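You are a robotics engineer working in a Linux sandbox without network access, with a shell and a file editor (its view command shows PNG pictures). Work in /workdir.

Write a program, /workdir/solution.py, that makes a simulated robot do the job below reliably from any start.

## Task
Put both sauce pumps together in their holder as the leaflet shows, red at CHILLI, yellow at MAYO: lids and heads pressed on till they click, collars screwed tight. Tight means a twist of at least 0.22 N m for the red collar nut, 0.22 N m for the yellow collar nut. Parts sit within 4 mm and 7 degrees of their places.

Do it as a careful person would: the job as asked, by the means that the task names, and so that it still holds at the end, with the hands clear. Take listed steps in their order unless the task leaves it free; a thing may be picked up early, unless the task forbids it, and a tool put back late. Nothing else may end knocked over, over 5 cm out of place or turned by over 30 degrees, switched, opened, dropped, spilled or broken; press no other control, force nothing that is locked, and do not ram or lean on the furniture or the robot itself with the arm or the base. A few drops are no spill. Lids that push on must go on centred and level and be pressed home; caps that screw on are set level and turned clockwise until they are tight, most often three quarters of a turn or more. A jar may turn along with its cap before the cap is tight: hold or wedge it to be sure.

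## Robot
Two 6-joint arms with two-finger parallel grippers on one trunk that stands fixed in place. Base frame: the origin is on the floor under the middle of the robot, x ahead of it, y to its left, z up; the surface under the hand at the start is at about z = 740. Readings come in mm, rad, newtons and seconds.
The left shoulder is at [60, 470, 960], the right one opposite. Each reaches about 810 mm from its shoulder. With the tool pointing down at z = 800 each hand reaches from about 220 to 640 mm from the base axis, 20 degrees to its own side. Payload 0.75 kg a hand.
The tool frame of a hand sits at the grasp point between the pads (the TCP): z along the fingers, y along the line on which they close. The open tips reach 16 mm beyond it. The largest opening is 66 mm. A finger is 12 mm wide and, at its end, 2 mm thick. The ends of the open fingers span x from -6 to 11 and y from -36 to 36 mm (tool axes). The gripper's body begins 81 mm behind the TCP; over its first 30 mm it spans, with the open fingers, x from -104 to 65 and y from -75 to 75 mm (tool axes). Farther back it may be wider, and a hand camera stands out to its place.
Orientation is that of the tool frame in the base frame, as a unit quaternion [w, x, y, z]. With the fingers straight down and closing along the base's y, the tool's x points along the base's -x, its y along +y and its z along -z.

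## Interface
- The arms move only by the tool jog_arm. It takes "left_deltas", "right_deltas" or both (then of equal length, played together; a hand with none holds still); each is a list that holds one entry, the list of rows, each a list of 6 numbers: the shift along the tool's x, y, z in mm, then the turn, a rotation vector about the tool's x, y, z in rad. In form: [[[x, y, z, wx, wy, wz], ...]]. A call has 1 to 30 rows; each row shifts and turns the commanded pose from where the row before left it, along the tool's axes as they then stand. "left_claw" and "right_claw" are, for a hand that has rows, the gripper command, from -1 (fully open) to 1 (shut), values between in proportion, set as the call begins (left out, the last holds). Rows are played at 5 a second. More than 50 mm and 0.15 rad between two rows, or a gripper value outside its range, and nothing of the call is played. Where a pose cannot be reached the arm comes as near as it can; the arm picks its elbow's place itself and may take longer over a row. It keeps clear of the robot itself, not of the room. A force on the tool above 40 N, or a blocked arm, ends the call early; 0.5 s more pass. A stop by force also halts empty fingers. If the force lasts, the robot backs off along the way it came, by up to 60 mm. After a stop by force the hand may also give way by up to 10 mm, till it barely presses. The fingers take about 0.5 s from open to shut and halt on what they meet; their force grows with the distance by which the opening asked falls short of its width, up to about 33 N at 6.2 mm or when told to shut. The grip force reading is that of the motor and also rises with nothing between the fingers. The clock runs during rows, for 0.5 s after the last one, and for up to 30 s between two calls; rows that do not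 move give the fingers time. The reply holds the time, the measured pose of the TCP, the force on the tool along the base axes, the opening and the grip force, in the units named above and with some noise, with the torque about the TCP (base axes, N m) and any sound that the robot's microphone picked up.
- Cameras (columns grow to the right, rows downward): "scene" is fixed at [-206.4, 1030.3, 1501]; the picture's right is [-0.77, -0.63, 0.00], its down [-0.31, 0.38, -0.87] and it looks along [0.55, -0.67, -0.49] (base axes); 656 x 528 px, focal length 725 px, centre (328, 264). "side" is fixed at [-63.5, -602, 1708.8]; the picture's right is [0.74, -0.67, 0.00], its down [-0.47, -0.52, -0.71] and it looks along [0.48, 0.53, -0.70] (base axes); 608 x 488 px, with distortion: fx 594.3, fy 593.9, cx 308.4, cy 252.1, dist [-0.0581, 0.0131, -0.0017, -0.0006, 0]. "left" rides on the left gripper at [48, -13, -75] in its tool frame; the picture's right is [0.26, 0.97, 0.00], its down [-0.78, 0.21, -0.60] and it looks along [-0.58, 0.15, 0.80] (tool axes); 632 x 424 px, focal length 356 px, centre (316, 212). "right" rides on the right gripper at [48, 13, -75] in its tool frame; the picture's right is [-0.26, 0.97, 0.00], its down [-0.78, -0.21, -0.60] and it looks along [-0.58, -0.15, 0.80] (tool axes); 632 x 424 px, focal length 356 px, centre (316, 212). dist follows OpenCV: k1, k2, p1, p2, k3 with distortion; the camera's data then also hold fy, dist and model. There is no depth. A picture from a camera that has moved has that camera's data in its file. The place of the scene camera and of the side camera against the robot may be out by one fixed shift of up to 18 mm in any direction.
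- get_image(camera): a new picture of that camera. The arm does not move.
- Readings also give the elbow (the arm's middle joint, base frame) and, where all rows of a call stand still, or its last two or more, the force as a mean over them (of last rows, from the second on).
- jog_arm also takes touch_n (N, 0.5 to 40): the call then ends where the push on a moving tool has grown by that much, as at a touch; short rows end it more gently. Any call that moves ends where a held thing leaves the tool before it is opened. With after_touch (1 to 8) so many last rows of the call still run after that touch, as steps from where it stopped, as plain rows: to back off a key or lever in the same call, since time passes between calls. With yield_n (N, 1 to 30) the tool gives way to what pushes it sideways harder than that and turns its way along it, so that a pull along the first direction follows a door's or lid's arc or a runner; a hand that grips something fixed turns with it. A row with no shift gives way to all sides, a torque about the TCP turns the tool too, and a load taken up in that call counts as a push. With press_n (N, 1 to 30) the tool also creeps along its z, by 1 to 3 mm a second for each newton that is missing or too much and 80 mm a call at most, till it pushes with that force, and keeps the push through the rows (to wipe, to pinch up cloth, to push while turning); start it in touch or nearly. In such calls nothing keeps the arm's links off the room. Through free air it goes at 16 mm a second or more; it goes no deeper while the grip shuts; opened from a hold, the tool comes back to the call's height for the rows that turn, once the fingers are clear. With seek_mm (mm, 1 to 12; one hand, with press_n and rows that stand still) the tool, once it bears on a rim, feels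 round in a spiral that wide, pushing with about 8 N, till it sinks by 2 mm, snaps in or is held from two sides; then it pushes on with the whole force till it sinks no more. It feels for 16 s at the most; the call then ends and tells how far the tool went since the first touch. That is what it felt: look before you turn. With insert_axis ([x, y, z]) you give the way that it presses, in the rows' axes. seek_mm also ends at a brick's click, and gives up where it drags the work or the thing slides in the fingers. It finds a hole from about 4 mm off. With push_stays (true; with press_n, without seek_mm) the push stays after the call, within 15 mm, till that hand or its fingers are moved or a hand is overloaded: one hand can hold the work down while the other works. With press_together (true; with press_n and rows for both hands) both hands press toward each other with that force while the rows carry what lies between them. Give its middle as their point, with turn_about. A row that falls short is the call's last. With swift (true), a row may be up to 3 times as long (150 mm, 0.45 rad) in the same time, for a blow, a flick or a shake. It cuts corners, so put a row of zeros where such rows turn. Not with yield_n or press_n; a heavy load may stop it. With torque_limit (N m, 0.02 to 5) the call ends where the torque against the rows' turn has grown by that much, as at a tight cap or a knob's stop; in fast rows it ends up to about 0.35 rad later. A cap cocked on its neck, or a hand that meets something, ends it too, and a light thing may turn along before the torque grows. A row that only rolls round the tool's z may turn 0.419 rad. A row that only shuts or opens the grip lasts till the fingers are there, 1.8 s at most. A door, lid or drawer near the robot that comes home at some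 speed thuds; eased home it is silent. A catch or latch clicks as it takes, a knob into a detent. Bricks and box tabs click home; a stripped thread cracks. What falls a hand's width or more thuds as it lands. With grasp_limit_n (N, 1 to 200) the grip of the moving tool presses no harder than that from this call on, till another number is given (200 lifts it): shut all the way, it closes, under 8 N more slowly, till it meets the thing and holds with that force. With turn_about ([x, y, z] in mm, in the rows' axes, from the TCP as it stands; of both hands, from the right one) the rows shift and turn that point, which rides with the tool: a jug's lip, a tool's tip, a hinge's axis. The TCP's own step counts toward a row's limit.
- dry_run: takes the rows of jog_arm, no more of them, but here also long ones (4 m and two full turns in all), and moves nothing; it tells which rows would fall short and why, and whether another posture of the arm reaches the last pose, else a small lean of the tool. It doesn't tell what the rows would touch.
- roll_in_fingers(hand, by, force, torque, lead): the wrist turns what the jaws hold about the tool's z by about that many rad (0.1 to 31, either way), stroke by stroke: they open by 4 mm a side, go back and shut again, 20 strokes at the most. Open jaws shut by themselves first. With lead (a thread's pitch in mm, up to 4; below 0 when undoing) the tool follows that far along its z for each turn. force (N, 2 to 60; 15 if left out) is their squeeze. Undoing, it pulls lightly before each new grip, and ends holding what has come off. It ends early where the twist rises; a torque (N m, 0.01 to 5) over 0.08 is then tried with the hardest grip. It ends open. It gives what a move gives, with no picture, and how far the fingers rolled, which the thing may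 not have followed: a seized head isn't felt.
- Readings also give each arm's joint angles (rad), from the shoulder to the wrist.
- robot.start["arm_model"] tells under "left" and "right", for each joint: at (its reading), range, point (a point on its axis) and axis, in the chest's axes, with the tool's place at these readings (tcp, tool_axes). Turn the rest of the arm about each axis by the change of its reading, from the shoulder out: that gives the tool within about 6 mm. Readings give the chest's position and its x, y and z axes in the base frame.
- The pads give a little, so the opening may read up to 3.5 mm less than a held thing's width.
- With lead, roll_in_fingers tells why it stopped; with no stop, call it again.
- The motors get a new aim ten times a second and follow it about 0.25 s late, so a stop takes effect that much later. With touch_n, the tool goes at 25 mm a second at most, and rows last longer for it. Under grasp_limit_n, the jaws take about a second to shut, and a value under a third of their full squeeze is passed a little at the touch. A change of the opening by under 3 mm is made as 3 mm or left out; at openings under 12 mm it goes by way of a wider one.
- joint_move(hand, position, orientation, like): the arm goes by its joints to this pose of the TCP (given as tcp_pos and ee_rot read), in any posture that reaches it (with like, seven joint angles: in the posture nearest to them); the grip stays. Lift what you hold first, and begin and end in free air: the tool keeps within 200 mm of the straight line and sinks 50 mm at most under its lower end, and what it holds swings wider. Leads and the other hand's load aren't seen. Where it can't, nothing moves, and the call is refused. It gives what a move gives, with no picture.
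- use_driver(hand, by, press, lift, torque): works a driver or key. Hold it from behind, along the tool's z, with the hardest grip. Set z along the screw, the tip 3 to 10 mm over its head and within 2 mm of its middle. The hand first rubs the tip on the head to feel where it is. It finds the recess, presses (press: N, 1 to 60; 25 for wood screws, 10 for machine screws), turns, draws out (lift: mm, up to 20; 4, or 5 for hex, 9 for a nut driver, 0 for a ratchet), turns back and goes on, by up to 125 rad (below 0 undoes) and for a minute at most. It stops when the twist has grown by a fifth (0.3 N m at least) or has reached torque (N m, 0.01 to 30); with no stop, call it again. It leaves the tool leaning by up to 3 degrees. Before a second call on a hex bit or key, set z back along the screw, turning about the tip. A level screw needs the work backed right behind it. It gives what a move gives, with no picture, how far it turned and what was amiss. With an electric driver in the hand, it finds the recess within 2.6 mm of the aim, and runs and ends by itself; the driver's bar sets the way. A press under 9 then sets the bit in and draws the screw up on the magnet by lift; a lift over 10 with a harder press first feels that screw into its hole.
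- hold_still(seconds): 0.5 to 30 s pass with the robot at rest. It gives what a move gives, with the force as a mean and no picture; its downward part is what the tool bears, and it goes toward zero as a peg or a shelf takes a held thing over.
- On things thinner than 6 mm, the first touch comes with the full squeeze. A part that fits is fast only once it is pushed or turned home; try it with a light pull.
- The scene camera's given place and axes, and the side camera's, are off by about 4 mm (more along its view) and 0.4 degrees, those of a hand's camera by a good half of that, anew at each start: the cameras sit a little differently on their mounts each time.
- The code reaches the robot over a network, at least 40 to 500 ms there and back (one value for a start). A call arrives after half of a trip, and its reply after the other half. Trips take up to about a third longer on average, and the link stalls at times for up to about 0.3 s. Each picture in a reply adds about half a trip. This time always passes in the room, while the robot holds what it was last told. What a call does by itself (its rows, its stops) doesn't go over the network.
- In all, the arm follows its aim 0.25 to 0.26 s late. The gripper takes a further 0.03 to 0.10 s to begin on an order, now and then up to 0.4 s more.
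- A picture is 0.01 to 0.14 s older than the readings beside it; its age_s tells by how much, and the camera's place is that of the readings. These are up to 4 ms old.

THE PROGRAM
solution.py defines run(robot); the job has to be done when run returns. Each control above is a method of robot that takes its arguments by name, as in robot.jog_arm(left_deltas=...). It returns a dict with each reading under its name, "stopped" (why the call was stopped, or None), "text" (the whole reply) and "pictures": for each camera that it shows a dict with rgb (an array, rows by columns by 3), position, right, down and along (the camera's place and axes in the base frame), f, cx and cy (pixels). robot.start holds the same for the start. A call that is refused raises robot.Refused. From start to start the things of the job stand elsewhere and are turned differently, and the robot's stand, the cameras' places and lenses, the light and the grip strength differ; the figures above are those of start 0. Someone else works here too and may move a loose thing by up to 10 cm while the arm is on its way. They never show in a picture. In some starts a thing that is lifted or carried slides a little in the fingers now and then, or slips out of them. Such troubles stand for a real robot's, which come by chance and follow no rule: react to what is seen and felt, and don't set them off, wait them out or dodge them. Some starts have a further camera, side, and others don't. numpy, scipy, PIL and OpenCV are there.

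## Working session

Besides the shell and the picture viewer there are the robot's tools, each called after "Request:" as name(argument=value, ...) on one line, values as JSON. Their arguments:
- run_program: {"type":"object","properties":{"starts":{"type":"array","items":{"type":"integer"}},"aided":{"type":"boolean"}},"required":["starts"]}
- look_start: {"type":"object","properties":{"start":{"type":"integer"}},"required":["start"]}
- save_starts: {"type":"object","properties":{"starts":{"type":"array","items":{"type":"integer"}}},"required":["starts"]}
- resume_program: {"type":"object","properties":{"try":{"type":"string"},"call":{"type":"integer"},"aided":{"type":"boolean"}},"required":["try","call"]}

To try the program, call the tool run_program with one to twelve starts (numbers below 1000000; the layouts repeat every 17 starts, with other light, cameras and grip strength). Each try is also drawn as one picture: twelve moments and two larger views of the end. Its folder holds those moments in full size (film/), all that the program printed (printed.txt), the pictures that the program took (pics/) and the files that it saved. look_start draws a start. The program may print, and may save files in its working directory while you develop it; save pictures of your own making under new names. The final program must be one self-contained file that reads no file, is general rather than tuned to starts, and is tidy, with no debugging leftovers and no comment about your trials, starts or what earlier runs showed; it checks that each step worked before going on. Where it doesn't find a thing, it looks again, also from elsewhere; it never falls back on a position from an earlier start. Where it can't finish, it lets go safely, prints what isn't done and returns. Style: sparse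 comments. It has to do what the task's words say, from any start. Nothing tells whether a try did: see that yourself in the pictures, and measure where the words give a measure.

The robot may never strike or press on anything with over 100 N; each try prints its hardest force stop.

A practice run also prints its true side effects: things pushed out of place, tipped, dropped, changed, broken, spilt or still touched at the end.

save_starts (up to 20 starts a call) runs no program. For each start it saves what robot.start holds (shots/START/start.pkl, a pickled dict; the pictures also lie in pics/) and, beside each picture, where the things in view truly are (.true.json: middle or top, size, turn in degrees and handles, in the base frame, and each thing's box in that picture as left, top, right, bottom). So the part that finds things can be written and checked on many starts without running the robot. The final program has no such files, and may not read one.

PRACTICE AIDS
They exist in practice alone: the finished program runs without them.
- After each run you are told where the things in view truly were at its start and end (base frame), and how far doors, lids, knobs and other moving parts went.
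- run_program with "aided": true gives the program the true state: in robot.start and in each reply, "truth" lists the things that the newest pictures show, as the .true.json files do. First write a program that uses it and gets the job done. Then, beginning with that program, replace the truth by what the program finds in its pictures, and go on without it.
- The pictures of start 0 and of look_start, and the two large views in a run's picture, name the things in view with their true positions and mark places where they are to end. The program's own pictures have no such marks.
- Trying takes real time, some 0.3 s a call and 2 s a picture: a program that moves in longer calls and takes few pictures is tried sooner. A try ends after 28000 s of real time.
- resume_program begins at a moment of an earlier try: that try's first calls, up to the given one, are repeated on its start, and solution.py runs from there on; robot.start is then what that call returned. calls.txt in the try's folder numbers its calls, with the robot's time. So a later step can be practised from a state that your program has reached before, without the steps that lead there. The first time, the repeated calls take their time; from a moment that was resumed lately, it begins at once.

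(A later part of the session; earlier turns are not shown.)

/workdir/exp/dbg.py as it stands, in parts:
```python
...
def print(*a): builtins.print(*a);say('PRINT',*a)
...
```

```bash
cd /workdir; cat src/d_view.py; cat tools/dev.py
```

```text
# ---------------------------------------------------------------- pictures and pose fitting

def ramp(x, low, high):
    return np.clip((x - low) / (high - low), 0, 1)


def sample(image, uv, how=cv2.INTER_LINEAR):
    count = uv.size // 2
    rows = np.resize(uv.astype(np.float32), (count // 128 + 1, 128, 2))
    return cv2.remap(image, rows, None, how).reshape(-1, *image.shape[2:])[:count].reshape(uv.shape[:-1] + image.shape[2:])


def across(uv, normals, reach, aside=0):
    """Places at half-pixel steps along each normal."""
    return (uv + aside * normals[:, ::-1] * [1, -1])[:, None] + np.arange(-reach, reach + 0.1, 0.5)[:, None] * normals[:, None]


def blurred(image, sigma):
    return cv2.GaussianBlur(image.astype(np.float32), (0, 0), sigma)


def camera_pose(picture):
    axes = np.array([picture["right"], picture["down"], picture["along"]]).T
    return pose(picture["position"], Rotation.from_matrix(axes).as_matrix())


class View:
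    """A picture of a hand's camera."""

    def __init__(self, picture, arm):
        self.rgb, self.arm, self.q, self.other_q = np.asarray(picture["rgb"]), arm, arm.q, arm.other.q
        self.f, self.centre = picture["f"], np.array([picture["cx"], picture["cy"]]) - 0.5
        self.mount = inv(arm.forward(arm.q)) @ camera_pose(picture)
        self.update(np.zeros(6))
        self.clear = np.zeros(self.rgb.shape[:2], np.uint8)
        self.clear[1:-1, 1:-1] = 1
        for hand, side in itertools.product((arm, arm.other), (-1, 1)):
            for pair in itertools.pairwise(apply(hand.tool, finger_sections(hand.width, side))):
                self.blank(self.clear, np.concatenate(pair))
        for box in HAND_BODY:
            self.blank(self.clear, apply(self.other_tool, box.hull))
        self.clear = cv2.erode(self.clear, np.ones((11, 11), np.uint8))

    def update(self, slack):
        self.slack = slack
        self.T = nudged(self.arm.true_camera(self.q, self.mount), slack)
        self.eye, self.other_tool = self.T[:3, 3], self.arm.other.true_tool(self.other_q)
        self.tool = self.T @ inv(nudged(self.mount, self.arm.errors[8:]))

    def project(self, P):
        local = unapply(self.T, P)
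        return self.f * local[..., :2] / np.maximum(local[..., 2:], 1) + self.centre

    def blank(self, mask, P):
        uv = self.project(P[unapply(self.T, P)[:, 2] > 2])
        if len(uv):
            cv2.fillConvexPoly(mask, cv2.convexHull(np.clip(uv, -2e4, 2e4).astype(np.int32)), 0)

    def shows(self, P):
        return sample(self.clear, self.project(P), cv2.INTER_NEAREST) > 0

    def frame_of(self, thing):
        return pose() if thing.hand is None else self.tool if thing.hand is self.arm else self.other_tool

    def unhidden(self, P, others):
        seen = self.shows(P)
        rays, far = unit(P - self.eye), norm(P - self.eye)
        for other in others:
            T = self.frame_of(other) @ other.T
            near = seen & (norm(np.cross(rays, apply(T, other.shape.middle) - self.eye)) < other.shape.reach)
            if near.any():
                seen[near] = other.shape.hit(unapply(T, self.eye), rays[near] @ T[:3, :3]) > far[near] - 2.5
        return seen

    def outline(self, thing, others=(), spacing=4):
        """The visible edge points of a thing, their pixels and their normals in the picture."""
        T = self.frame_of(thing) @ thing.T
        if thing.kind == "ball":
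            T = pose(T[:3, 3])
        eye = unapply(T, self.eye)
        P, D = thing.shape.edges(eye, max(spacing * norm(eye - thing.shape.middle) / self.f, thing.shape.reach / 25))
        P, D = apply(T, P), D @ T[:3, :3].T
        seen = self.unhidden(P, [t for t in others if t is not thing]) if len(P) else []
        uv = self.project(P[seen])
        P, normals = P[seen], unit(self.project(P[seen] + D[seen] * 0.1) - uv)[:, ::-1] * [-1, 1]
        if thing.kind == "spring":
            hull = self.project(apply(T, thing.shape.hull))
            normals *= np.sign((normals * (uv - hull.mean(0))).sum(1, keepdims=True))
            outer = (normals * uv).sum(1) > (normals @ hull.T).max(1) - 1
            return P[outer], uv[outer], normals[outer]
        return P, uv, normals

    def tints(self):
        """For each colour, how much each pixel has of it, from 0 to 255."""
        r, g, b = cv2.split(np.log(blurred(self.rgb, 0.7) + 6))
        warm, sandy = r - g - self.arm.cast[0], g - b - self.arm.cast[1]
        tints = {"red": ramp(warm - 0.8 * np.maximum(sandy, 0), 0.15, 0.4),
                 "yellow": ramp(sandy - 1.5 * np.abs(warm), 0.25, 0.5),
                 "blue": ramp(-warm - sandy, 0, 0.25) * ramp(warm, -0.5, -0.38),
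                 "grey": ramp(warm + sandy, -0.2, -0.04) * ramp(warm + sandy + 0.0014 * np.exp(g), 0.71, 0.56)}
        tints["grey"] = cv2.morphologyEx(tints["grey"], cv2.MORPH_OPEN, np.ones((5, 5), np.uint8))
        dy, dx = np.gradient(np.log(blurred(self.rgb.mean(2), 1) + 25))
        xx, xy, yy = (blurred(product, 2.2) for product in (dx * dx, dx * dy, dy * dy))
        tints["glitter"] = ramp(np.sqrt(np.abs((xx + yy) / 2 - np.hypot((xx - yy) / 2, xy))), 0.016, 0.036)
        tints["busy"] = ramp(np.hypot(dx, dy), 0.02, 0.075)
        return {colour: (255 * tint).astype(np.uint8) for colour, tint in tints.items()}

    def tones(self):
        r, g, b = cv2.split(np.sqrt(blurred(self.rgb, 0.7) / 255))
        return (1e4 * cv2.merge([(r + g + b) / 3, r - b, (r + b) / 2 - g])).astype(np.int16)

    def uncovered(self, things, on_trays):
        """The pixels that none of these things accounts for, with or without those of the trays' floors and rims."""
        free = self.clear.copy()
        for thing in things:
            for solid, at in thing.shape.solids:
                T = self.frame_of(thing) @ thing.T @ at
                if not (on_trays and thing.kind == "tray" and isinstance(solid, Box)):
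                    self.blank(free, apply(T, solid.hull))
        return cv2.erode(free, np.ones((5, 5), np.uint8))

    def colour_slopes(self, thing, uv, normals, reach):
        """How fast the colour changes along each normal, and whether it does so across it."""
        probes = (across(uv, normals, reach + 0.5, aside) for aside in (-1.2, 1.2))
        a, b = (np.dstack([sample(self.tones, at) / 1e4, sample(self.tints[thing.colour], at) / 2550]) for at in probes)
        slope = norm((a + b)[:, 2:] - (a + b)[:, :-2]) / 2
        return slope, slope > norm(a - b)[:, 1:-1] / 1.6

    def coil_slopes(self, thing, uv, normals, reach):
        """A spring ends where the picture becomes less busy."""
        coil = COIL * self.f / norm(self.eye - thing.middle)
        window = int(coil) + 1
        probes = (across(uv, normals, reach + window, aside * coil) for aside in np.linspace(-0.4, 0.4, 5))
        busy = np.mean([sample(self.tints["busy"], at) / 255 for at in probes], 0)
        slope = ndimage.convolve1d(busy, np.sign(np.arange(-2 * window, 2 * window + 1)) / (2 * window))[:, 2 * window:-2 * window]
        return 0.12 * np.maximum(slope, 0), slope > 0.1

    def edge_profiles(self, thing, uv, normals, reach):
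        """Along each normal, at half-pixel steps: where an edge lies exactly, its contrast and its strength."""
        slope, valid = (self.coil_slopes if thing.kind == "spring" else self.colour_slopes)(thing, uv, normals, reach + 0.5)
        before, here, after = slope[:, :-2], slope[:, 1:-1], slope[:, 2:]
        peak = (here >= before) & (here > after) & valid[:, 1:-1]
        peak &= sample(self.clear, across(uv, normals, reach), cv2.INTER_NEAREST) > 0
        fine = np.clip((after - before) / np.maximum(2 * (2 * here - after - before), 1e-9), -0.5, 0.5)
        return np.arange(-reach, reach + 0.1, 0.5) + 0.5 * fine, here, peak * here ** 2 / (here ** 2 + 0.02 ** 2)

    def edge_offsets(self, thing, uv, normals, reach):
        """Signed distance along each normal to the likeliest edge, and that edge's strength."""
        where, contrast, strength = self.edge_profiles(thing, uv, normals, reach)
        best = np.arange(len(uv)), (strength * np.sqrt(contrast) * np.exp(-2 * (where / reach) ** 2)).argmax(1)
        return where[best], strength[best]

    def edge_motion(self, thing, P, normals):
        """How edge points move along their normals with the thing's pose, the camera's, and a loaded hand's drift."""
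        local, frame = unapply(self.T, P), self.frame_of(thing)
        push = np.c_[normals, -(normals * local[:, :2]).sum(1) / local[:, 2]] * self.f / local[:, 2:] @ self.T[:3, :3].T
        lever = np.cross(P - (frame @ thing.T)[:3, 3], push)
        return (np.c_[push @ frame[:3, :3], lever @ frame[:3, :3]],
                np.c_[push, np.cross(P - self.eye, push)] * -(thing.hand is not self.arm),
                push * (bool(thing.hand) - bool(self.arm.held)))


def reset(views):
    for view in views:
        view.update(np.zeros(6))


def align(things, freedoms, views, others, reach=24):
    """Finds by trial the mix of the given pose changes that lays most of the outlines on edges."""
    rows = []
    for thing, view in itertools.product(things, views):
        P, uv, normals = view.outline(thing, others, 7)
        if len(P):
            strength = view.edge_profiles(thing, uv, normals, reach)[2].astype(np.float32)
            rows.append((view.edge_motion(thing, P, normals)[0] @ freedoms.T, strength))
    if not len(freedoms) or sum(len(J) for J, _ in rows) < 15:
        return
    (J, strength), random = joined(rows), np.random.default_rng(0)
    leverage = (J @ np.linalg.inv(J.T @ J + 10 * np.eye(len(freedoms))) * J).sum(1)
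    best = np.zeros((2, 1, len(freedoms)))
    for scale, width in ((1, 9), (0.4, 5), (0.15, 3)):
        near = np.pad(cv2.blur(cv2.dilate(strength, np.ones((1, width))), (width, 1)), ((0, 0), (1, 1)), "mean")
        steps = np.r_[0 * best[0], random.uniform(-1, 1, (50 * len(freedoms) ** 2, len(freedoms)))]
        trials = best + np.multiply.outer([scale, 0.3 * scale], steps)
        columns = np.clip(2 * (trials @ J.T + reach) + 1.5, 0, 4 * reach + 2).astype(int)
        scores = near[np.arange(len(J)), columns] @ leverage / leverage.sum() - 0.3 / np.sqrt(len(J)) * norm(trials)
        best = trials[[0, 1], scores.argmax(1), None]
    for thing in things:
        thing.T = nudged(thing.T, best[scores.max(1).argmax(), 0] @ freedoms)


def apparent_shift(things, directions, views, others):
    """How far from their places things seem to be, within the given directions."""
    before, origin = [t.T for t in things], things[0].at(0)
    align(things, np.c_[directions, 0 * directions], views, others)
    shift = things[0].at(0) - origin
    for thing, T in zip(things, before):
        thing.T = T
    return shift


def fit(spreads, views, others=(), reaches=(6, 4, 3, 2, 2), slack=(0.4, 0.08 * DEG), belief=None):
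    """Moves things, each within its spread, so that their edges match the views.

    belief, a pair of arms and the information held on their errors, lets those errors be refined too.
    Returns for each thing the share of its edge points that were found, and their number.
    """
    things = list(spreads)
    arms, information = belief or ((), np.zeros((0, 0)))
    first = [t.T for t in things]
    known = np.concatenate([[]] + [a.errors for a in arms])
    spread = np.concatenate([spreads[t] for t in things] + [np.repeat(slack, 3) / (10 if v.arm.held else 1) for v in views] + [[1.5] * 3])
    loaded = {t.hand for t in things if t.hand}
    size = len(spread) + len(known)
    prior = np.diag(np.r_[1 / spread ** 2, 0 * known])
    prior[len(spread):, len(spread):] = information
    scene = things + [t for t in others if t not in spreads]
    for reach in reaches:
        H = prior.copy()
        g = -prior @ np.concatenate([offset(t.T, T) for t, T in zip(things, first)] + [v.slack for v in views]
                                    + [sum((a.drift for a in loaded), 0 * Z), np.concatenate([[]] + [a.errors for a in arms]) - known])
        found, total = np.zeros(len(things)), np.zeros(len(things))
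        for j, view in enumerate(views):
            columns, chain = 6 * (len(things) + j) + np.arange(6), np.eye(6)
            if arms:
                T = view.arm.true_camera(view.q, view.mount)
                moved = [offset(view.arm.true_camera(view.q, view.mount, view.arm.errors + 1e-4 * d), T) for d in np.eye(14)]
                columns = np.r_[columns, len(spread) + 14 * arms.index(view.arm) + np.arange(14)]
                chain = np.c_[chain, np.array(moved).T / 1e-4]
            for i, thing in enumerate(things):
                P, uv, normals = view.outline(thing, scene)
                if len(P) < 6:
                    continue
                miss, strength = view.edge_offsets(thing, uv, normals, reach)
                by_thing, by_camera, by_drift = view.edge_motion(thing, P, normals)
                J = np.c_[by_thing, by_camera @ chain, by_drift * bool(loaded)]
                weight = strength / (1 + (miss / (0.4 * reach)) ** 2) ** 2 / (0.6 * reach) ** 2
                at = np.r_[6 * i + np.arange(6), columns, len(spread) - 3 + np.arange(3)]
                H[np.ix_(at, at)] += J.T * weight @ J
                g[at] += J.T * weight @ miss
                found[i] += (np.sqrt(strength) * (np.abs(miss) < 1.3)).sum()
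                total[i] += len(P)
        step = np.linalg.solve(H, g)
        moves = step[:len(spread) - 3].reshape(-1, 6)
        for arm in loaded:
            arm.drift = arm.drift + step[len(spread) - 3:len(spread)]
        for thing, move in zip(things, moves):
            thing.T = nudged(thing.T, move)
        for arm, change in zip(arms, step[len(spread):].reshape(-1, 14)):
            arm.errors = arm.errors + change
        for view, move in zip(views, moves[len(things):]):
            view.update(view.slack + move)
    return {t: (f / max(n, 1), n) for t, f, n in zip(things, found, total)}


def matched_features(views):
    sift, features, pairs = cv2.SIFT_create(1000, contrastThreshold=0.02), [], []
    for view in views:
        mask = cv2.erode(view.clear, np.ones((17, 17), np.uint8))
        points, codes = sift.detectAndCompute(cv2.createCLAHE(2.5, (4, 3)).apply(cv2.cvtColor(view.rgb, cv2.COLOR_RGB2GRAY)), mask)
        if len(points) > 12:
            xy = (np.array([p.pt for p in points]) - 0.25 - view.centre) / view.f
            features.append((view, np.c_[xy, np.ones(len(xy))], np.sqrt(codes / codes.sum(1, keepdims=True))))
    for (a, rays_a, codes_a), (b, rays_b, codes_b) in itertools.combinations(features, 2):
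        likeness = codes_a @ codes_b.T
        partner = likeness.argmax(1)
        second, best = (1 - np.partition(likeness, -2, axis=1)[:, -2:]).T
        plane = unit(np.cross(b.eye - a.eye, rays_a @ a.T[:3, :3].T))
        good = np.flatnonzero((best < 0.56 * second) & (likeness.argmax(0)[partner] == np.arange(len(partner)))
                              & (np.abs((plane * unit(rays_b[partner] @ b.T[:3, :3].T)).sum(1)) < 0.25))
        if len(good) >= 12:
            inliers = cv2.findEssentialMat(rays_a[good, :2], rays_b[partner[good], :2], np.eye(3), cv2.RANSAC, 0.99, 1 / a.f)[1]
            good = good[inliers.ravel() > 0] if inliers is not None else []
        if len(good) >= 12:
            good = good[::len(good) // 40 + 1]
            pairs.append(([views.index(a)] * len(good), [views.index(b)] * len(good), rays_a[good], rays_b[partner[good]]))
    return pairs


def calibrate(arms, views):
    """Finds the arms' errors from features that several views share; returns the information gained."""
    pairs, spread = matched_features(views), np.tile(Kinematics.SPREAD, len(arms))
    if not pairs:
        return np.diag(1 / spread ** 2)
    i, j, rays_i, rays_j = joined(pairs)

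    def misses(x):
        errors = dict(zip(arms, (x * spread).reshape(-1, 14)))
        T = np.array([v.arm.true_camera(v.q, v.mount, errors[v.arm]) for v in views])
        Ri, Rj, base = T[i, :3, :3], T[j, :3, :3], T[j, :3, 3] - T[i, :3, 3]
        u, v = np.einsum("nij,nj->ni", Ri, rays_i), np.einsum("nij,nj->ni", Rj, rays_j)
        line_j, line_i = np.einsum("nji,nj->ni", Rj, np.cross(base, u)), np.einsum("nji,nj->ni", Ri, np.cross(base, v))
        return (line_j * rays_j).sum(1) / norm(np.c_[line_i[:, :2], line_j[:, :2]]) * views[0].f

    x = np.zeros(len(spread))
    for scale in (30, 15, 8, 8, 4, 4, 2, 2, 1, 1, 0.6, 0.6, 0.6):
        miss = misses(x)
        J = np.array([misses(x + 1e-3 * d) - miss for d in np.eye(len(x))]).T / 1e-3
        weight = 1 / (1 + (miss / scale) ** 2) / (2 * scale) ** 2
        H = J.T * weight @ J + np.eye(len(x))
        x -= np.linalg.solve(H, J.T * weight @ miss + x)
    for arm, errors in zip(arms, (x * spread).reshape(-1, 14)):
        arm.errors = errors
    reset(views)
    return H / np.outer(spread, spread)
import sys,glob,pickle,time
sys.path.insert(0,'tools')
for _f in sorted(glob.glob('src/[a-z]_*.py')): exec(compile(open(_f).read(),_f,'exec'))
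from mont import mont
from lay import things as lay_things
np.set_printoptions(suppress=True,linewidth=170,precision=2)
def truth_things(ts):
    out=[]
    for t in ts:
        k=t['name'].split()[-1];c=t['name'].split()[0];c=c if c in('red','yellow') else 'grey'
        if t['tilt']>10 and k!='ball': continue
        R=rot(t['yaw']*DEG*Z);p=np.array(t['centre'])-R@SHAPES[k].middle
        p[2]=t['foot_top_z'][0] if k!='ball' else p[2]
        out.append(Thing(k,c,pose(p,R)))
    return out
def draw(v,things,s=1,mask=True):
    o=cv2.resize(v.rgb[...,::-1],None,fx=s,fy=s,interpolation=cv2.INTER_CUBIC)
    if mask: cv2.drawContours(o,[c*s for c in cv2.findContours(v.clear,cv2.RETR_LIST,cv2.CHAIN_APPROX_SIMPLE)[0]],-1,(255,0,255))
    for t in things:
        for u in v.outline(t,things)[1]: cv2.circle(o,tuple(np.rint(((u+.5)*s-.5)*16).astype(int)),10 if s<3 else 16,(0,255,0),-1,cv2.LINE_AA,4)
    return o
def crop(v,t,things,n=400):
    u=v.project(apply(v.frame_of(t)@t.T,t.shape.hull));c=(u.min(0)+u.max(0))/2;s=n/((u.max(0)-u.min(0)).max()*1.05+10)
    M=np.array([[-s,0,n/2+s*c[0]],[0,-s,n/2+s*c[1]]]);o=cv2.warpAffine(v.rgb[...,::-1].copy(),M,(n,n),flags=cv2.INTER_CUBIC)
    for x in v.outline(t,things,5)[1]: cv2.circle(o,tuple(np.rint((M[:,:2]@x+M[:,2])*16).astype(int)),14,(0,255,0),-1,cv2.LINE_AA,4)
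    return o
def crop2(v,ts,things,n=500,pad=40):
    t=ts[0];u=v.project(apply(v.frame_of(t)@t.T,t.shape.hull));u=np.clip(u,0,[632,424]);c=(u.min(0)+u.max(0))/2;s=n/((u.max(0)-u.min(0)).max()*1.1+pad)
    M=np.array([[-s,0,n/2+s*c[0]],[0,-s,n/2+s*c[1]]]);o=cv2.warpAffine((255*(v.rgb[...,::-1]/255)**.7).astype(np.uint8),M,(n,n),flags=cv2.INTER_CUBIC)
    for t,col in zip(ts,[(0,255,0)]+[(255,255,0)]*9):
        for x in v.outline(t,things,5)[1]: cv2.circle(o,tuple(np.rint((M[:,:2]@x+M[:,2])*16).astype(int)),13,col,-1,cv2.LINE_AA,4)
    return o
def mkarms():
    A={'left':Kinematics((60,470,960)),'right':Kinematics((60,-470,960))}
    for n,a in A.items(): a.cast=np.zeros(2);a.name=n;a.held=None;a.width=66;a.claim=[];a.side=np.sign(a.shoulder[1]);a.other=A['left' if n=='right' else 'right']
    return A
def canon(side,j):
    s=-1 if side=='left' else 1
    return np.array([s*j[0],j[1],j[3],s*j[4],j[5],s*j[6]])
def shots(run,cal=2):
    A=mkarms();(A['left'].errors,A['right'].errors),_=pickle.load(open(f'runs/cal{cal}.pkl','rb'))
    out=[]
    for s in pickle.load(open(f'runs/{run}/shots.pkl','rb')):
        v=View(s['im'],A[s['h']],s['q'],s['w']);v.truth=s['truth'];v.tag=s['tag'];out.append(v)
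    return out
def tt(v,kind,near):
    T=[t for t in truth_things(v.truth) if t.kind not in('tray','leaflet')]
    return min((t for t in T if t.kind==kind),key=lambda t:norm(t.middle-near)),T
def survey_views(s,errors=None):
    A=mkarms();arms=list(A.values())
    if errors is not None: arms[0].errors,arms[1].errors=errors
    S=pickle.load(open(glob.glob(f'runs/*_start{s}/shots.pkl')[0],'rb'))[:20]
    return arms,[mkview(A,x) for x in S]
def mkview(A,x):
    a=A[x['h']];a.q,a.width,a.other.q,a.other.width=x['q'],x['w'],x['q2'],x.get('w2',66);return View(x['im'],a)
SC=np.r_[[DEG]*8,1,1,1,[DEG]*3]
def scene(s):
    e,c,T=pickle.load(open(f'runs/scene{s}.pkl','rb'))
    st=pickle.load(open('shots/2/start.pkl','rb'))
    class Rb: start=st
    L,R=Arm(Rb,'left'),Arm(Rb,'right');L.other,R.other=R,L;L.errors,R.errors=e;L.cast,R.cast=c
    S=Scene([L,R]);S.things=[Thing(*t) for t in T]
    for t in S.all('ball'): t.T=t.T@pose(7*Z)
    for a in S.arms: a.q=a.joints_for(S.home(a))
    return S
def load(path):
    D=pickle.load(open(path,'rb'));A=mkarms();d=path.split('dbg/')[0];V=[]
    for a,e,c in zip(A.values(),D['errors'],D['cast']): a.errors,a.cast=e,c
    for a,e in zip(A.values(),D.get('drift',())): a.drift=e
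    K=[]
    for k,c,T,h in D['things']:
        t=Thing(k,c,T);K.append(t)
        if h: t.hand=A[h];A[h].held=t
    for p in D['views']:
        v=View.__new__(View);v.__dict__.update(p);v.arm=A[p['h']];v.arm.q=v.q;v.clear=cv2.imdecode(p['clear'],0)
        if 'other_q' not in p:
            o=v.arm.other;q0=q=o.inverse(p['other_tool'])
            for _ in range(4): q=q0-o.joint_errors(q)
            v.other_q=q
        v.arm.other.q=v.other_q;v.update(np.zeros(6))
        v.rgb=cv2.imread(picfile(d,p['n']))[...,::-1].copy();V.append(v)
    return V,K,[K[i] for i in D['ts']],D
def picfile(d,n):
    calls=[int(l.split()[0]) for l in open(d+'calls.txt') if 'get_image' in l]
    files=sorted((f for f in glob.glob(d+'pics/*.png') if '/000_' not in f),key=lambda f:int(f.split('/')[-1].split('_')[0]))
    return dict(zip(calls[::-1],files[::-1]))[n]
def run_views(run,lo=0,hi=90):
    import json
    d=f'runs/{run}/';A=mkarms();st=pickle.load(open(d+'calls.pkl','rb'));V=[]
    first={h:next(c for c in st if c['h']==h) for h in A}
    for n in [int(l.split()[0]) for l in open(d+'calls.txt') if 'get_image' in l]:
        if lo<=n<=hi:
            for h,a in A.items():
                c=([first[h]]+[c for c in st if c['h']==h and c['n']<=n])[-1];a.q,a.width=c['q'],c['w']
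            f=picfile(d,n);p=json.load(open(f[:-3]+'json'));p['rgb']=cv2.imread(f)[...,::-1].copy();V.append(View(p,A[f.split('_')[-1][:-4]]));V[-1].n=n
    return list(A.values()),V
def scene_at(path):
    D=pickle.load(open(path,'rb'));st=pickle.load(open('shots/2/start.pkl','rb'))
    class Rb: start=st
    S=Job(Rb);A={a.name:a for a in S.arms}
    for a,e,c in zip(S.arms,D['errors'],D['cast']): a.errors,a.cast=e,c;a.q=a.joints_for(S.home(a))
    S.things=[Thing(*t[:3]) for t in D['things']];S.holder=S.all('holder')[0];S.pumps=[Pump(c,S.holder) for c in WELLS]
    for p in S.pumps:
        for k in SEATS:
            for t in S.all(k):
                if norm((t.T[:3,3]-p.mouth('holder'))[:2])<10: p.parts[k]=t
    return S,S.things[D['ts'][0]]
```

```bash
cd /workdir; sed -n 1,330p src/h_job.py
```

```text
# ---------------------------------------------------------------- the job

# Where the left hand takes its first pictures (x, y, yaw, lean, bearing of the lean); the right hand mirrors them.
SURVEY = [(300, 500, -75, 0, 0), (500, 540, -75, 30, 30), (560, 560, -90, 10, 120), (580, 500, -60, 40, -90),
          (420, 20, -120, 20, -30), (280, 100, -15, 0, 0), (440, 100, 45, 0, 0), (540, 260, 75, 20, -60),
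          (520, 300, 15, 10, 150), (280, 400, -15, 10, -120), (330, 480, 60, 0, 0)]
HELD = np.array([8, 1, 8, 1.5 * DEG, 8 * DEG, 1.5 * DEG])
PIVOTS = (0, -12, 12, -25, 25, -40, 40, -60, 60)
PITCH, TIGHT, LAST_STROKE = 3.0, 0.34, -30 * DEG


def held_spread(part):
    """A jar hangs by its wall, and a spring looks the same when it is shifted by a coil."""
    along = np.r_[1 - 0.75 * np.abs(part.T[:3, 2]), 1, 1, 1]
    return HELD * {"jar": [1, 5, 1, 3, 1, 3], "ball": [0.05, 0.3, 0.05, 0.01, 0.01, 0.01], "spring": along}.get(part.kind, 1)


class Job(Scene):
    def __init__(self, robot):
        left, right = Arm(robot, "left"), Arm(robot, "right")
        left.other, right.other = right, left
        super().__init__([left, right])
        self.holder = Thing("holder", "grey", pose())
        self.pumps = [Pump(colour, self.holder) for colour in WELLS]
        self.stale, self.handing_over, self.failures, self.asides = True, False, 0, itertools.cycle((0, 30, -30))

    def travel(self, arm, goal, width=OPEN):
        for stop in self.route(arm, goal, arm.width if arm.held else width):
            arm.move(*arm.sweep(arm.tool, stop), pace=40, width=None if arm.held else width)

    def park(self, arm):
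        if separation(arm.tool, self.home(arm)) > 25:
            self.travel(arm, self.home(arm))
            arm.resync()

    def survey(self):
        """Pictures of the whole table, each time from somewhat other places."""
        views, aside = [], next(self.asides)
        for arm in self.arms:
            with contextlib.suppress(Trouble):
                self.park(arm.other)
            for x, y, yaw, lean, toward in [] if arm.held else SURVEY:
                goal = pose((x, arm.side * (y + aside), 1000 + abs(aside)), hand_turn(arm.side * (yaw + aside) * DEG, lean * DEG, arm.side * toward * DEG))
                with contextlib.suppress(Trouble):
                    if self.clearance(arm, goal, OPEN) > 15:
                        self.travel(arm, goal)
                        views.append(arm.look())
        return views

    def look_at(self, arm, point, distance, elevation, views=(), ignore=()):
        for goal in self.viewpoints(arm, point, distance, elevation, views, ignore)[:30:10]:
            with contextlib.suppress(Trouble):
                self.travel(arm, goal)
                return [*views, arm.look()]
        return list(views)

    def confirm(self, thing, spread, views, bar=SEEN):
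        """Refits a thing where it is thought to be, if the views bear it out."""
        before = thing.T
        seen = match_resting(thing, spread, views, self.things) > bar
        if seen:
            push_out(thing, self.all("tray"))
        else:
            thing.T = before
        return seen

    def check_surroundings(self, part, views):
        """Refits the other loose things in view, and notices when one has left its place."""
        loose = [t for t in self.things if not (t.setter or t.hand or t in (part, self.holder))]
        for thing, (share, points) in fit({t: STANDING / 3 for t in loose}, views, self.things).items():
            if (share * points + 8) / (points + 8) < 0.2 and self.failures < 3:
                self.stale = True
                raise Trouble(f"the {thing} has been moved")

    def locate(self, part):
        """Looks closely at a part; where it is missing, searches for it nearby and then all over the table."""
        views, others = [], [t for t in self.things if t is not part and not (part is self.holder and t in self.fitted())]
        ledges = tuple(t for t in (self.holder, *self.fitted()) if t.kind in LEDGES and t in others)
        for attempt in range(6):
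            spot, close = part.middle, []
            arm = min(self.arms, key=lambda a: (a.held is not None, norm(spot - a.shoulder)))
            self.park(arm.other)
            for distance in (300, 170, 170):
                close = self.look_at(arm, spot, distance + part.shape.reach, 35 * DEG, close, [part])
            self.check_surroundings(part, close)
            part.T, views = likeliest_pose(part, close, others), views + close
            if not self.confirm(part, resting_spread(part), close):
                views += self.survey() if attempt in (1, 3) else []
                others += [Thing(part.kind, part.colour, part.T)] if attempt and part.kind == "ball" else []
                part.T = likeliest_pose(part, views, others, ledges)
            elif norm(part.middle - spot) < 40:
                part.sure = True
                return
        raise Lost(f"the {part} is nowhere to be seen")

    def fitted(self):
        return [part for pump in self.pumps for part in pump.parts.values()]

    @contextlib.contextmanager
    def following_holder(self, apart=()):
        """Lets the fitted parts go along where the holder is found to stand elsewhere."""
        holder, before = self.holder, self.holder.T
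        try:
            yield
        finally:
            if holder.T[:3, 0] @ before[:3, 0] < 0:
                holder.T = holder.T @ pose(R=rot(np.pi * Z))
            for part in set(self.fitted()) - set(apart):
                part.T = holder.T @ inv(before) @ part.T

    def find_drift(self, part, views):
        """Corrects where a hand is thought to be, by where the other hand sees its part."""
        part.hand.drift = part.hand.drift + apparent_shift([part], 6 * np.eye(3), views[1:], self.things)
        for view in views:
            view.update(view.slack)

    def track(self, pump, views, part, spread):
        """Refits a pump, which may have been pushed, with the part on it or over it; returns how well that is borne out."""
        spreads = {t: {"holder": STANDING / 3, "plunger": WOBBLY}.get(t.kind, SEATED) for t in pump.in_sight()}
        stack = [*spreads] + [part] * (part.hand is None)
        pump.straighten()
        with self.following_holder(spreads):
            align(stack, 12 * np.eye(2, 6), views, self.things)
            align(stack[1:], 3 * np.eye(2, 6), views, self.things)
            for view in (v for v in views if not v.arm.held):
                view.update(view.slack - np.r_[apparent_shift(stack, 4 * view.T[:3, :2].T, [view], self.things), 0 * Z])
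            if part.hand:
                self.find_drift(part, views)
            for thing in (t for t in spreads if spreads[t] is not SEATED):
                align([thing], thing.freedoms(spreads[thing], thing.at(0)), views, self.things)
            found = fit({part: spread, **spreads}, views, self.things, (8, 6, 4, 3, 2, 2), slack=(1.2, 0.2 * DEG))
        shares, points = np.array([found[t] for t in spreads]).T
        if (shares @ points + 10) / (points.sum() + 10) < 0.25:
            self.holder.sure = False
            raise Trouble("the holder is no longer where it was")
        return support(*found[part])

    def choose(self, arm, poses, costs, inertia=0.1):
        """The cheapest pose, with a charge for turning the hand."""
        costs = costs + inertia * norm(rotvec(poses[:, :3, :3] @ arm.tool[:3, :3].T))
        if not np.isfinite(costs.min()):
            raise Trouble(f"the {arm.name} hand has no room there")
        return poses[costs.argmin()]

    def withdrawn(self, T, distance):
        return shifted(T, distance * (-T[:3, 2] if self.handing_over else way_out(T)))

    def reach_round(self, arm, goal, grip):
        above = self.withdrawn(goal, 22)
        arm.move(above, pace=15, width=grip.opening)
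        arm.settle(above, across=1.2, depth=3)
        arm.move(goal, pace=8)
        arm.settle(goal, across=1.2, depth=1.2)

    def shut(self, arm, grip):
        arm.wait(4, width=0)
        if not -2 < arm.width - grip.width < 5:
            self.open_and_rise(arm, grip)
            raise Trouble(f"the {arm.name} hand missed its grip")

    def open_and_rise(self, arm, grip):
        here = arm.tool
        if arm.held:
            arm.let_go()
        arm.wait(3, width=grip.opening)
        arm.move(self.withdrawn(here, 45), pace=12)
        arm.claim, arm.drift = [], 0 * Z

    def take(self, arm, part, grip):
        self.park(arm.other)
        goal = self.choose(arm, *self.rate_grips(arm, part, grip, part.T))
        for _ in range(3):
            self.travel(arm, self.withdrawn(goal, 55))
            views = [arm.look()]
            if not self.confirm(part, STANDING if part.kind == "ball" else resting_spread(part), views, GLIMPSED):
                raise Trouble(f"the {part} is no longer where it was")
            self.check_surroundings(part, views)
            goal = self.choose(arm, *self.rate_grips(arm, part, grip, part.T), inertia=4)
            if separation(self.withdrawn(goal, 55), arm.tool) < 35:
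                break
        try:
            self.reach_round(arm, goal, grip)
        except Trouble:
            self.stale = True
            raise
        off_centre = nudged(pose(), offset(inv(arm.tool) @ goal, pose()) * [1, 0, 1, 0, 1, 0])
        self.shut(arm, grip)
        part.T, part.hand, part.grip, arm.held = off_centre @ inv(grip.T), arm, grip, part
        arm.move(shifted(goal, 60 * Z), pace=12)

    def inspect(self, arm, point, pump=None, count=2):
        """Measures the held part against the pump below it, with the cameras of both hands."""
        part, views = arm.held, [arm.look()]
        for _ in range(count):
            views = self.look_at(arm.other, point, 160 + part.shape.reach, 10 * DEG, views, [part, *(pump.in_sight() if pump else ())])
        self.measure(part, views if count else [*views, arm.other.look()], pump, PIVOTS if count and part.kind != "ball" else [0])

    def measure(self, part, views, pump, pivots):
        """The first view is that of the hand that holds the part."""
        arm, first, spread, fits = part.hand, part.T, held_spread(part), []
        drift = arm.drift
        for pivot in pivots:
            part.T = turned(first, rot(pivot * DEG * Y), PADS)
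            fits.append((match(part, spread, views, self.things, PADS) - 0.07 * bool(pivot), part.T))
            arm.drift = drift
            reset(views)
            if fits[-1][0] > 0.5:
                break
        share, part.T = max(fits, key=lambda f: f[0])
        if share < SEEN:
            part.T = first
        find_spout(part, views, self.things)
        match(part, spread / 3, views[:1], self.things, PADS)
        if pump:
            self.track(pump, views, part, spread)
        else:
            self.find_drift(part, views)
        if part.kind != "head":
            part.T = pose(part.T[:3, 3], swing(first[:3, 2], part.T[:3, 2]) @ first[:3, :3])

    def set_down(self, arm, places):
        part = arm.held
        for inertia in (0.1, 4):
            rated = [(*self.rate_grips(arm, part, part.hold, place), place) for place in places]
            poses, costs, *places = min(rated, key=lambda r: r[1].min())
            goal = self.choose(arm, poses, costs, inertia)
            self.park(arm.other)
            self.travel(arm, shifted(goal, 30 * Z))
            if inertia < 1:
                arm.claim = [goal]
                self.inspect(arm, part.middle, count=1)
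        point = apply(part.T, part.shape.middle)
        arm.move(shifted(goal, 5 * Z), pace=8)
        arm.settle(shifted(goal, 5 * Z), point, across=2, tries=3)
        arm.descend(shifted(goal, -1.5 * Z), point, give=2)
        self.open_and_rise(arm, part.grip)
        part.T, part.sure = places[0], places[0][2, 2] > 0.9999 and part.kind != "ball"

    def put_aside(self, arm):
        """Sets the held part down on a free spot, as nearly at rest as the hand can turn it."""
        for share in (1, 0.7, 0.4, 0):
            places = self.spare_places(arm.held, share)
            if any(np.isfinite(self.rate_grips(arm, arm.held, arm.held.hold, place)[1].min()) for place in places):
                break
        self.set_down(arm, places)

    def hand_over(self, arm):
        """Passes an overturned part to the other hand, which stands it upright on the table."""
        part, other, (_, grip, offer) = arm.held, arm.other, self.plan_handover(arm)
        self.park(other)
        self.travel(arm, offer)
        self.inspect(arm, part.middle)
        self.handing_over = True
        self.travel(other, self.withdrawn(part.place @ grip.T, 70))
        self.inspect(arm, part.middle, count=0)
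        self.reach_round(other, part.place @ grip.T, grip)
        self.shut(other, grip)
        try:
            self.open_and_rise(arm, part.grip)
        finally:
            part.T, part.hand, part.grip, other.held = inv(grip.T), other, grip, part
        self.handing_over = False
        self.put_aside(other)
        part.sure = False

    def fitting(self, arm, pump, inertia=None):
        """Where the hand is to let go of its part; the nearest such pose if no inertia is given."""
        poses, costs = self.rate_fitting(arm, arm.held, arm.held.hold, pump)
        return self.choose(arm, poses, costs, inertia) if inertia else self.choose(arm, poses, 0)

    def hover(self, arm, pump):
        part, guide = arm.held, ENTRIES[arm.held.kind][0][0]
        goal = self.fitting(arm, pump, inertia=0.1)
        for _ in range(3):
            self.park(arm.other)
            self.travel(arm, shifted(goal, pump.mouth(guide) + HOVER * Z - (goal @ part.T)[:3, 3]))
            arm.claim = [goal]
            self.inspect(arm, (2 * pump.mouth(guide) + part.middle) / 3, pump)
            goal = self.fitting(arm, pump, inertia=4)
            if norm(offset(goal, arm.tool)[3:]) < 7 * DEG:
                return
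        raise Trouble(f"the {part} does not keep still in the fingers")

    def feed(self, arm, pump, guide, lead, play):
        """Tries the part on an opening, lifting it between tries, till it sinks in."""
        for attempt in range(20):
            if attempt % 4 == 3:
                self.inspect(arm, pump.mouth(guide), pump)
            goal, point = self.fitting(arm, pump), apply(arm.held.T, lead * Z)
            aside = 0.55 * np.sqrt(attempt) * (attempt % 2 == 0) * heading(1.2 * attempt)
            gate = shifted(goal, pump.mouth(guide) - apply(goal, point) + aside)
            gate[2, 3] = max(gate[2, 3], goal[2, 3])
            depth, above = gate[2, 3] - goal[2, 3], arm.raised(gate, point, 7)
            arm.move(above, pace=8)
            arm.settle(above, point, across=play, depth=2.5)
            left = arm.dip(point, apply(gate, point)[2] - min(depth, 4))
            if left < 3 and arm.descend(shifted(gate, -min(depth, 12) * Z), point) < SHORTFALL[arm.held.kind]:
                return
            arm.move(arm.raised(gate, point, 13), pace=8)
        raise Trouble(f"the {arm.held} does not go past the {guide}")

    def press(self, arm, part, force):
        start = arm.tool
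        for _ in arm.bear_down(force):
            if arm.clicked:
                break
        part.fast |= arm.clicked
        arm.move(shifted(start, max((arm.tool - start)[2, 3], -6) * Z), pace=6)

    def insert(self, arm, pump):
        part, arm.clicked, arm.other.clicked = arm.held, False, False
        self.hover(arm, pump)
        for entry in ENTRIES[part.kind]:
            self.feed(arm, pump, *entry)
        for attempt in range(12 if part.kind == "barrel" else 5):
            arm.descend(self.fitting(arm, pump), part.T[:3, 3])
            if part.kind not in HIDDEN:
                self.inspect(arm, pump.mouth(ENTRIES[part.kind][-1][0]), pump, count=attempt // 2 % 3)
            goal = self.fitting(arm, pump)
            height = -arm.miss(goal, part.T[:3, 3])[2]
            if height < SHORTFALL[part.kind] or arm.clicked:
                break
            if part.kind in DROPPED_IN:
                arm.wiggle(shifted(goal, height * Z), part.T[:3, 3])
            else:
                arm.move(shifted(goal, (height + 3) * Z))
                arm.settle(shifted(goal, (height + 3) * Z), part.T[:3, 3], across=1.2, depth=2.5, tries=3)
        else:
```

```bash
cd /workdir; head -130 runs/054_start305/calls.txt | cut -c1-150 | grep -n -i "image" | head -40; cat runs/054_start305/pics/011_left.json; python3 - <<'E'
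import glob,cv2,numpy as np
fs=sorted([f for f in glob.glob('runs/054_start305/pics/*.png') if 0<int(f.split('/')[-1].split('_')[0])<125], key=lambda f:int(f.split('/')[-1].split('_')[0]))
print(len(fs))
ims=[cv2.resize(cv2.imread(f),(316,212)) for f in fs][:24]
for i,f in zip(ims,fs): cv2.putText(i,f.split('/')[-1],(5,15),0,0.5,(0,0,255))
while len(ims)%5: ims.append(ims[0]*0)
cv2.imwrite('view/305.png',np.vstack([np.hstack(ims[i:i+5]) for i in range(0,len(ims),5)]))
E
```

```text
9:9 11.5 s get_image
12:12 15.2 s get_image
15:15 19.1 s get_image
19:19 24.0 s get_image
23:23 29.6 s get_image
27:27 35.2 s get_image
31:31 40.6 s get_image
34:34 44.4 s get_image
38:38 49.0 s get_image
41:41 52.9 s get_image
45:45 59.0 s get_image
52:52 70.2 s get_image
55:55 73.8 s get_image
58:58 77.7 s get_image
62:62 82.7 s get_image
66:66 88.3 s get_image
70:70 93.8 s get_image
74:74 99.2 s get_image
77:77 103.1 s get_image
81:81 107.7 s get_image
84:84 111.6 s get_image
88:88 117.7 s get_image
95:95 157.2 s get_image
98:98 160.9 s get_image
101:101 164.8 s get_image
105:105 169.8 s get_image
109:109 175.4 s get_image
113:113 181.0 s get_image
117:117 186.3 s get_image
120:120 190.2 s get_image
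124:124 195.8 s get_image
127:127 199.7 s get_image
{"position": [275.5, 542.2, 1076.5], "right": [0.8674, 0.4977, 0.0029], "down": [0.3978, -0.6969, 0.5967], "along": [0.2989, -0.5164, -0.8025], "f": 356.0, "cx": 316.0, "cy": 212.0, "age_s": 0.03}25
```

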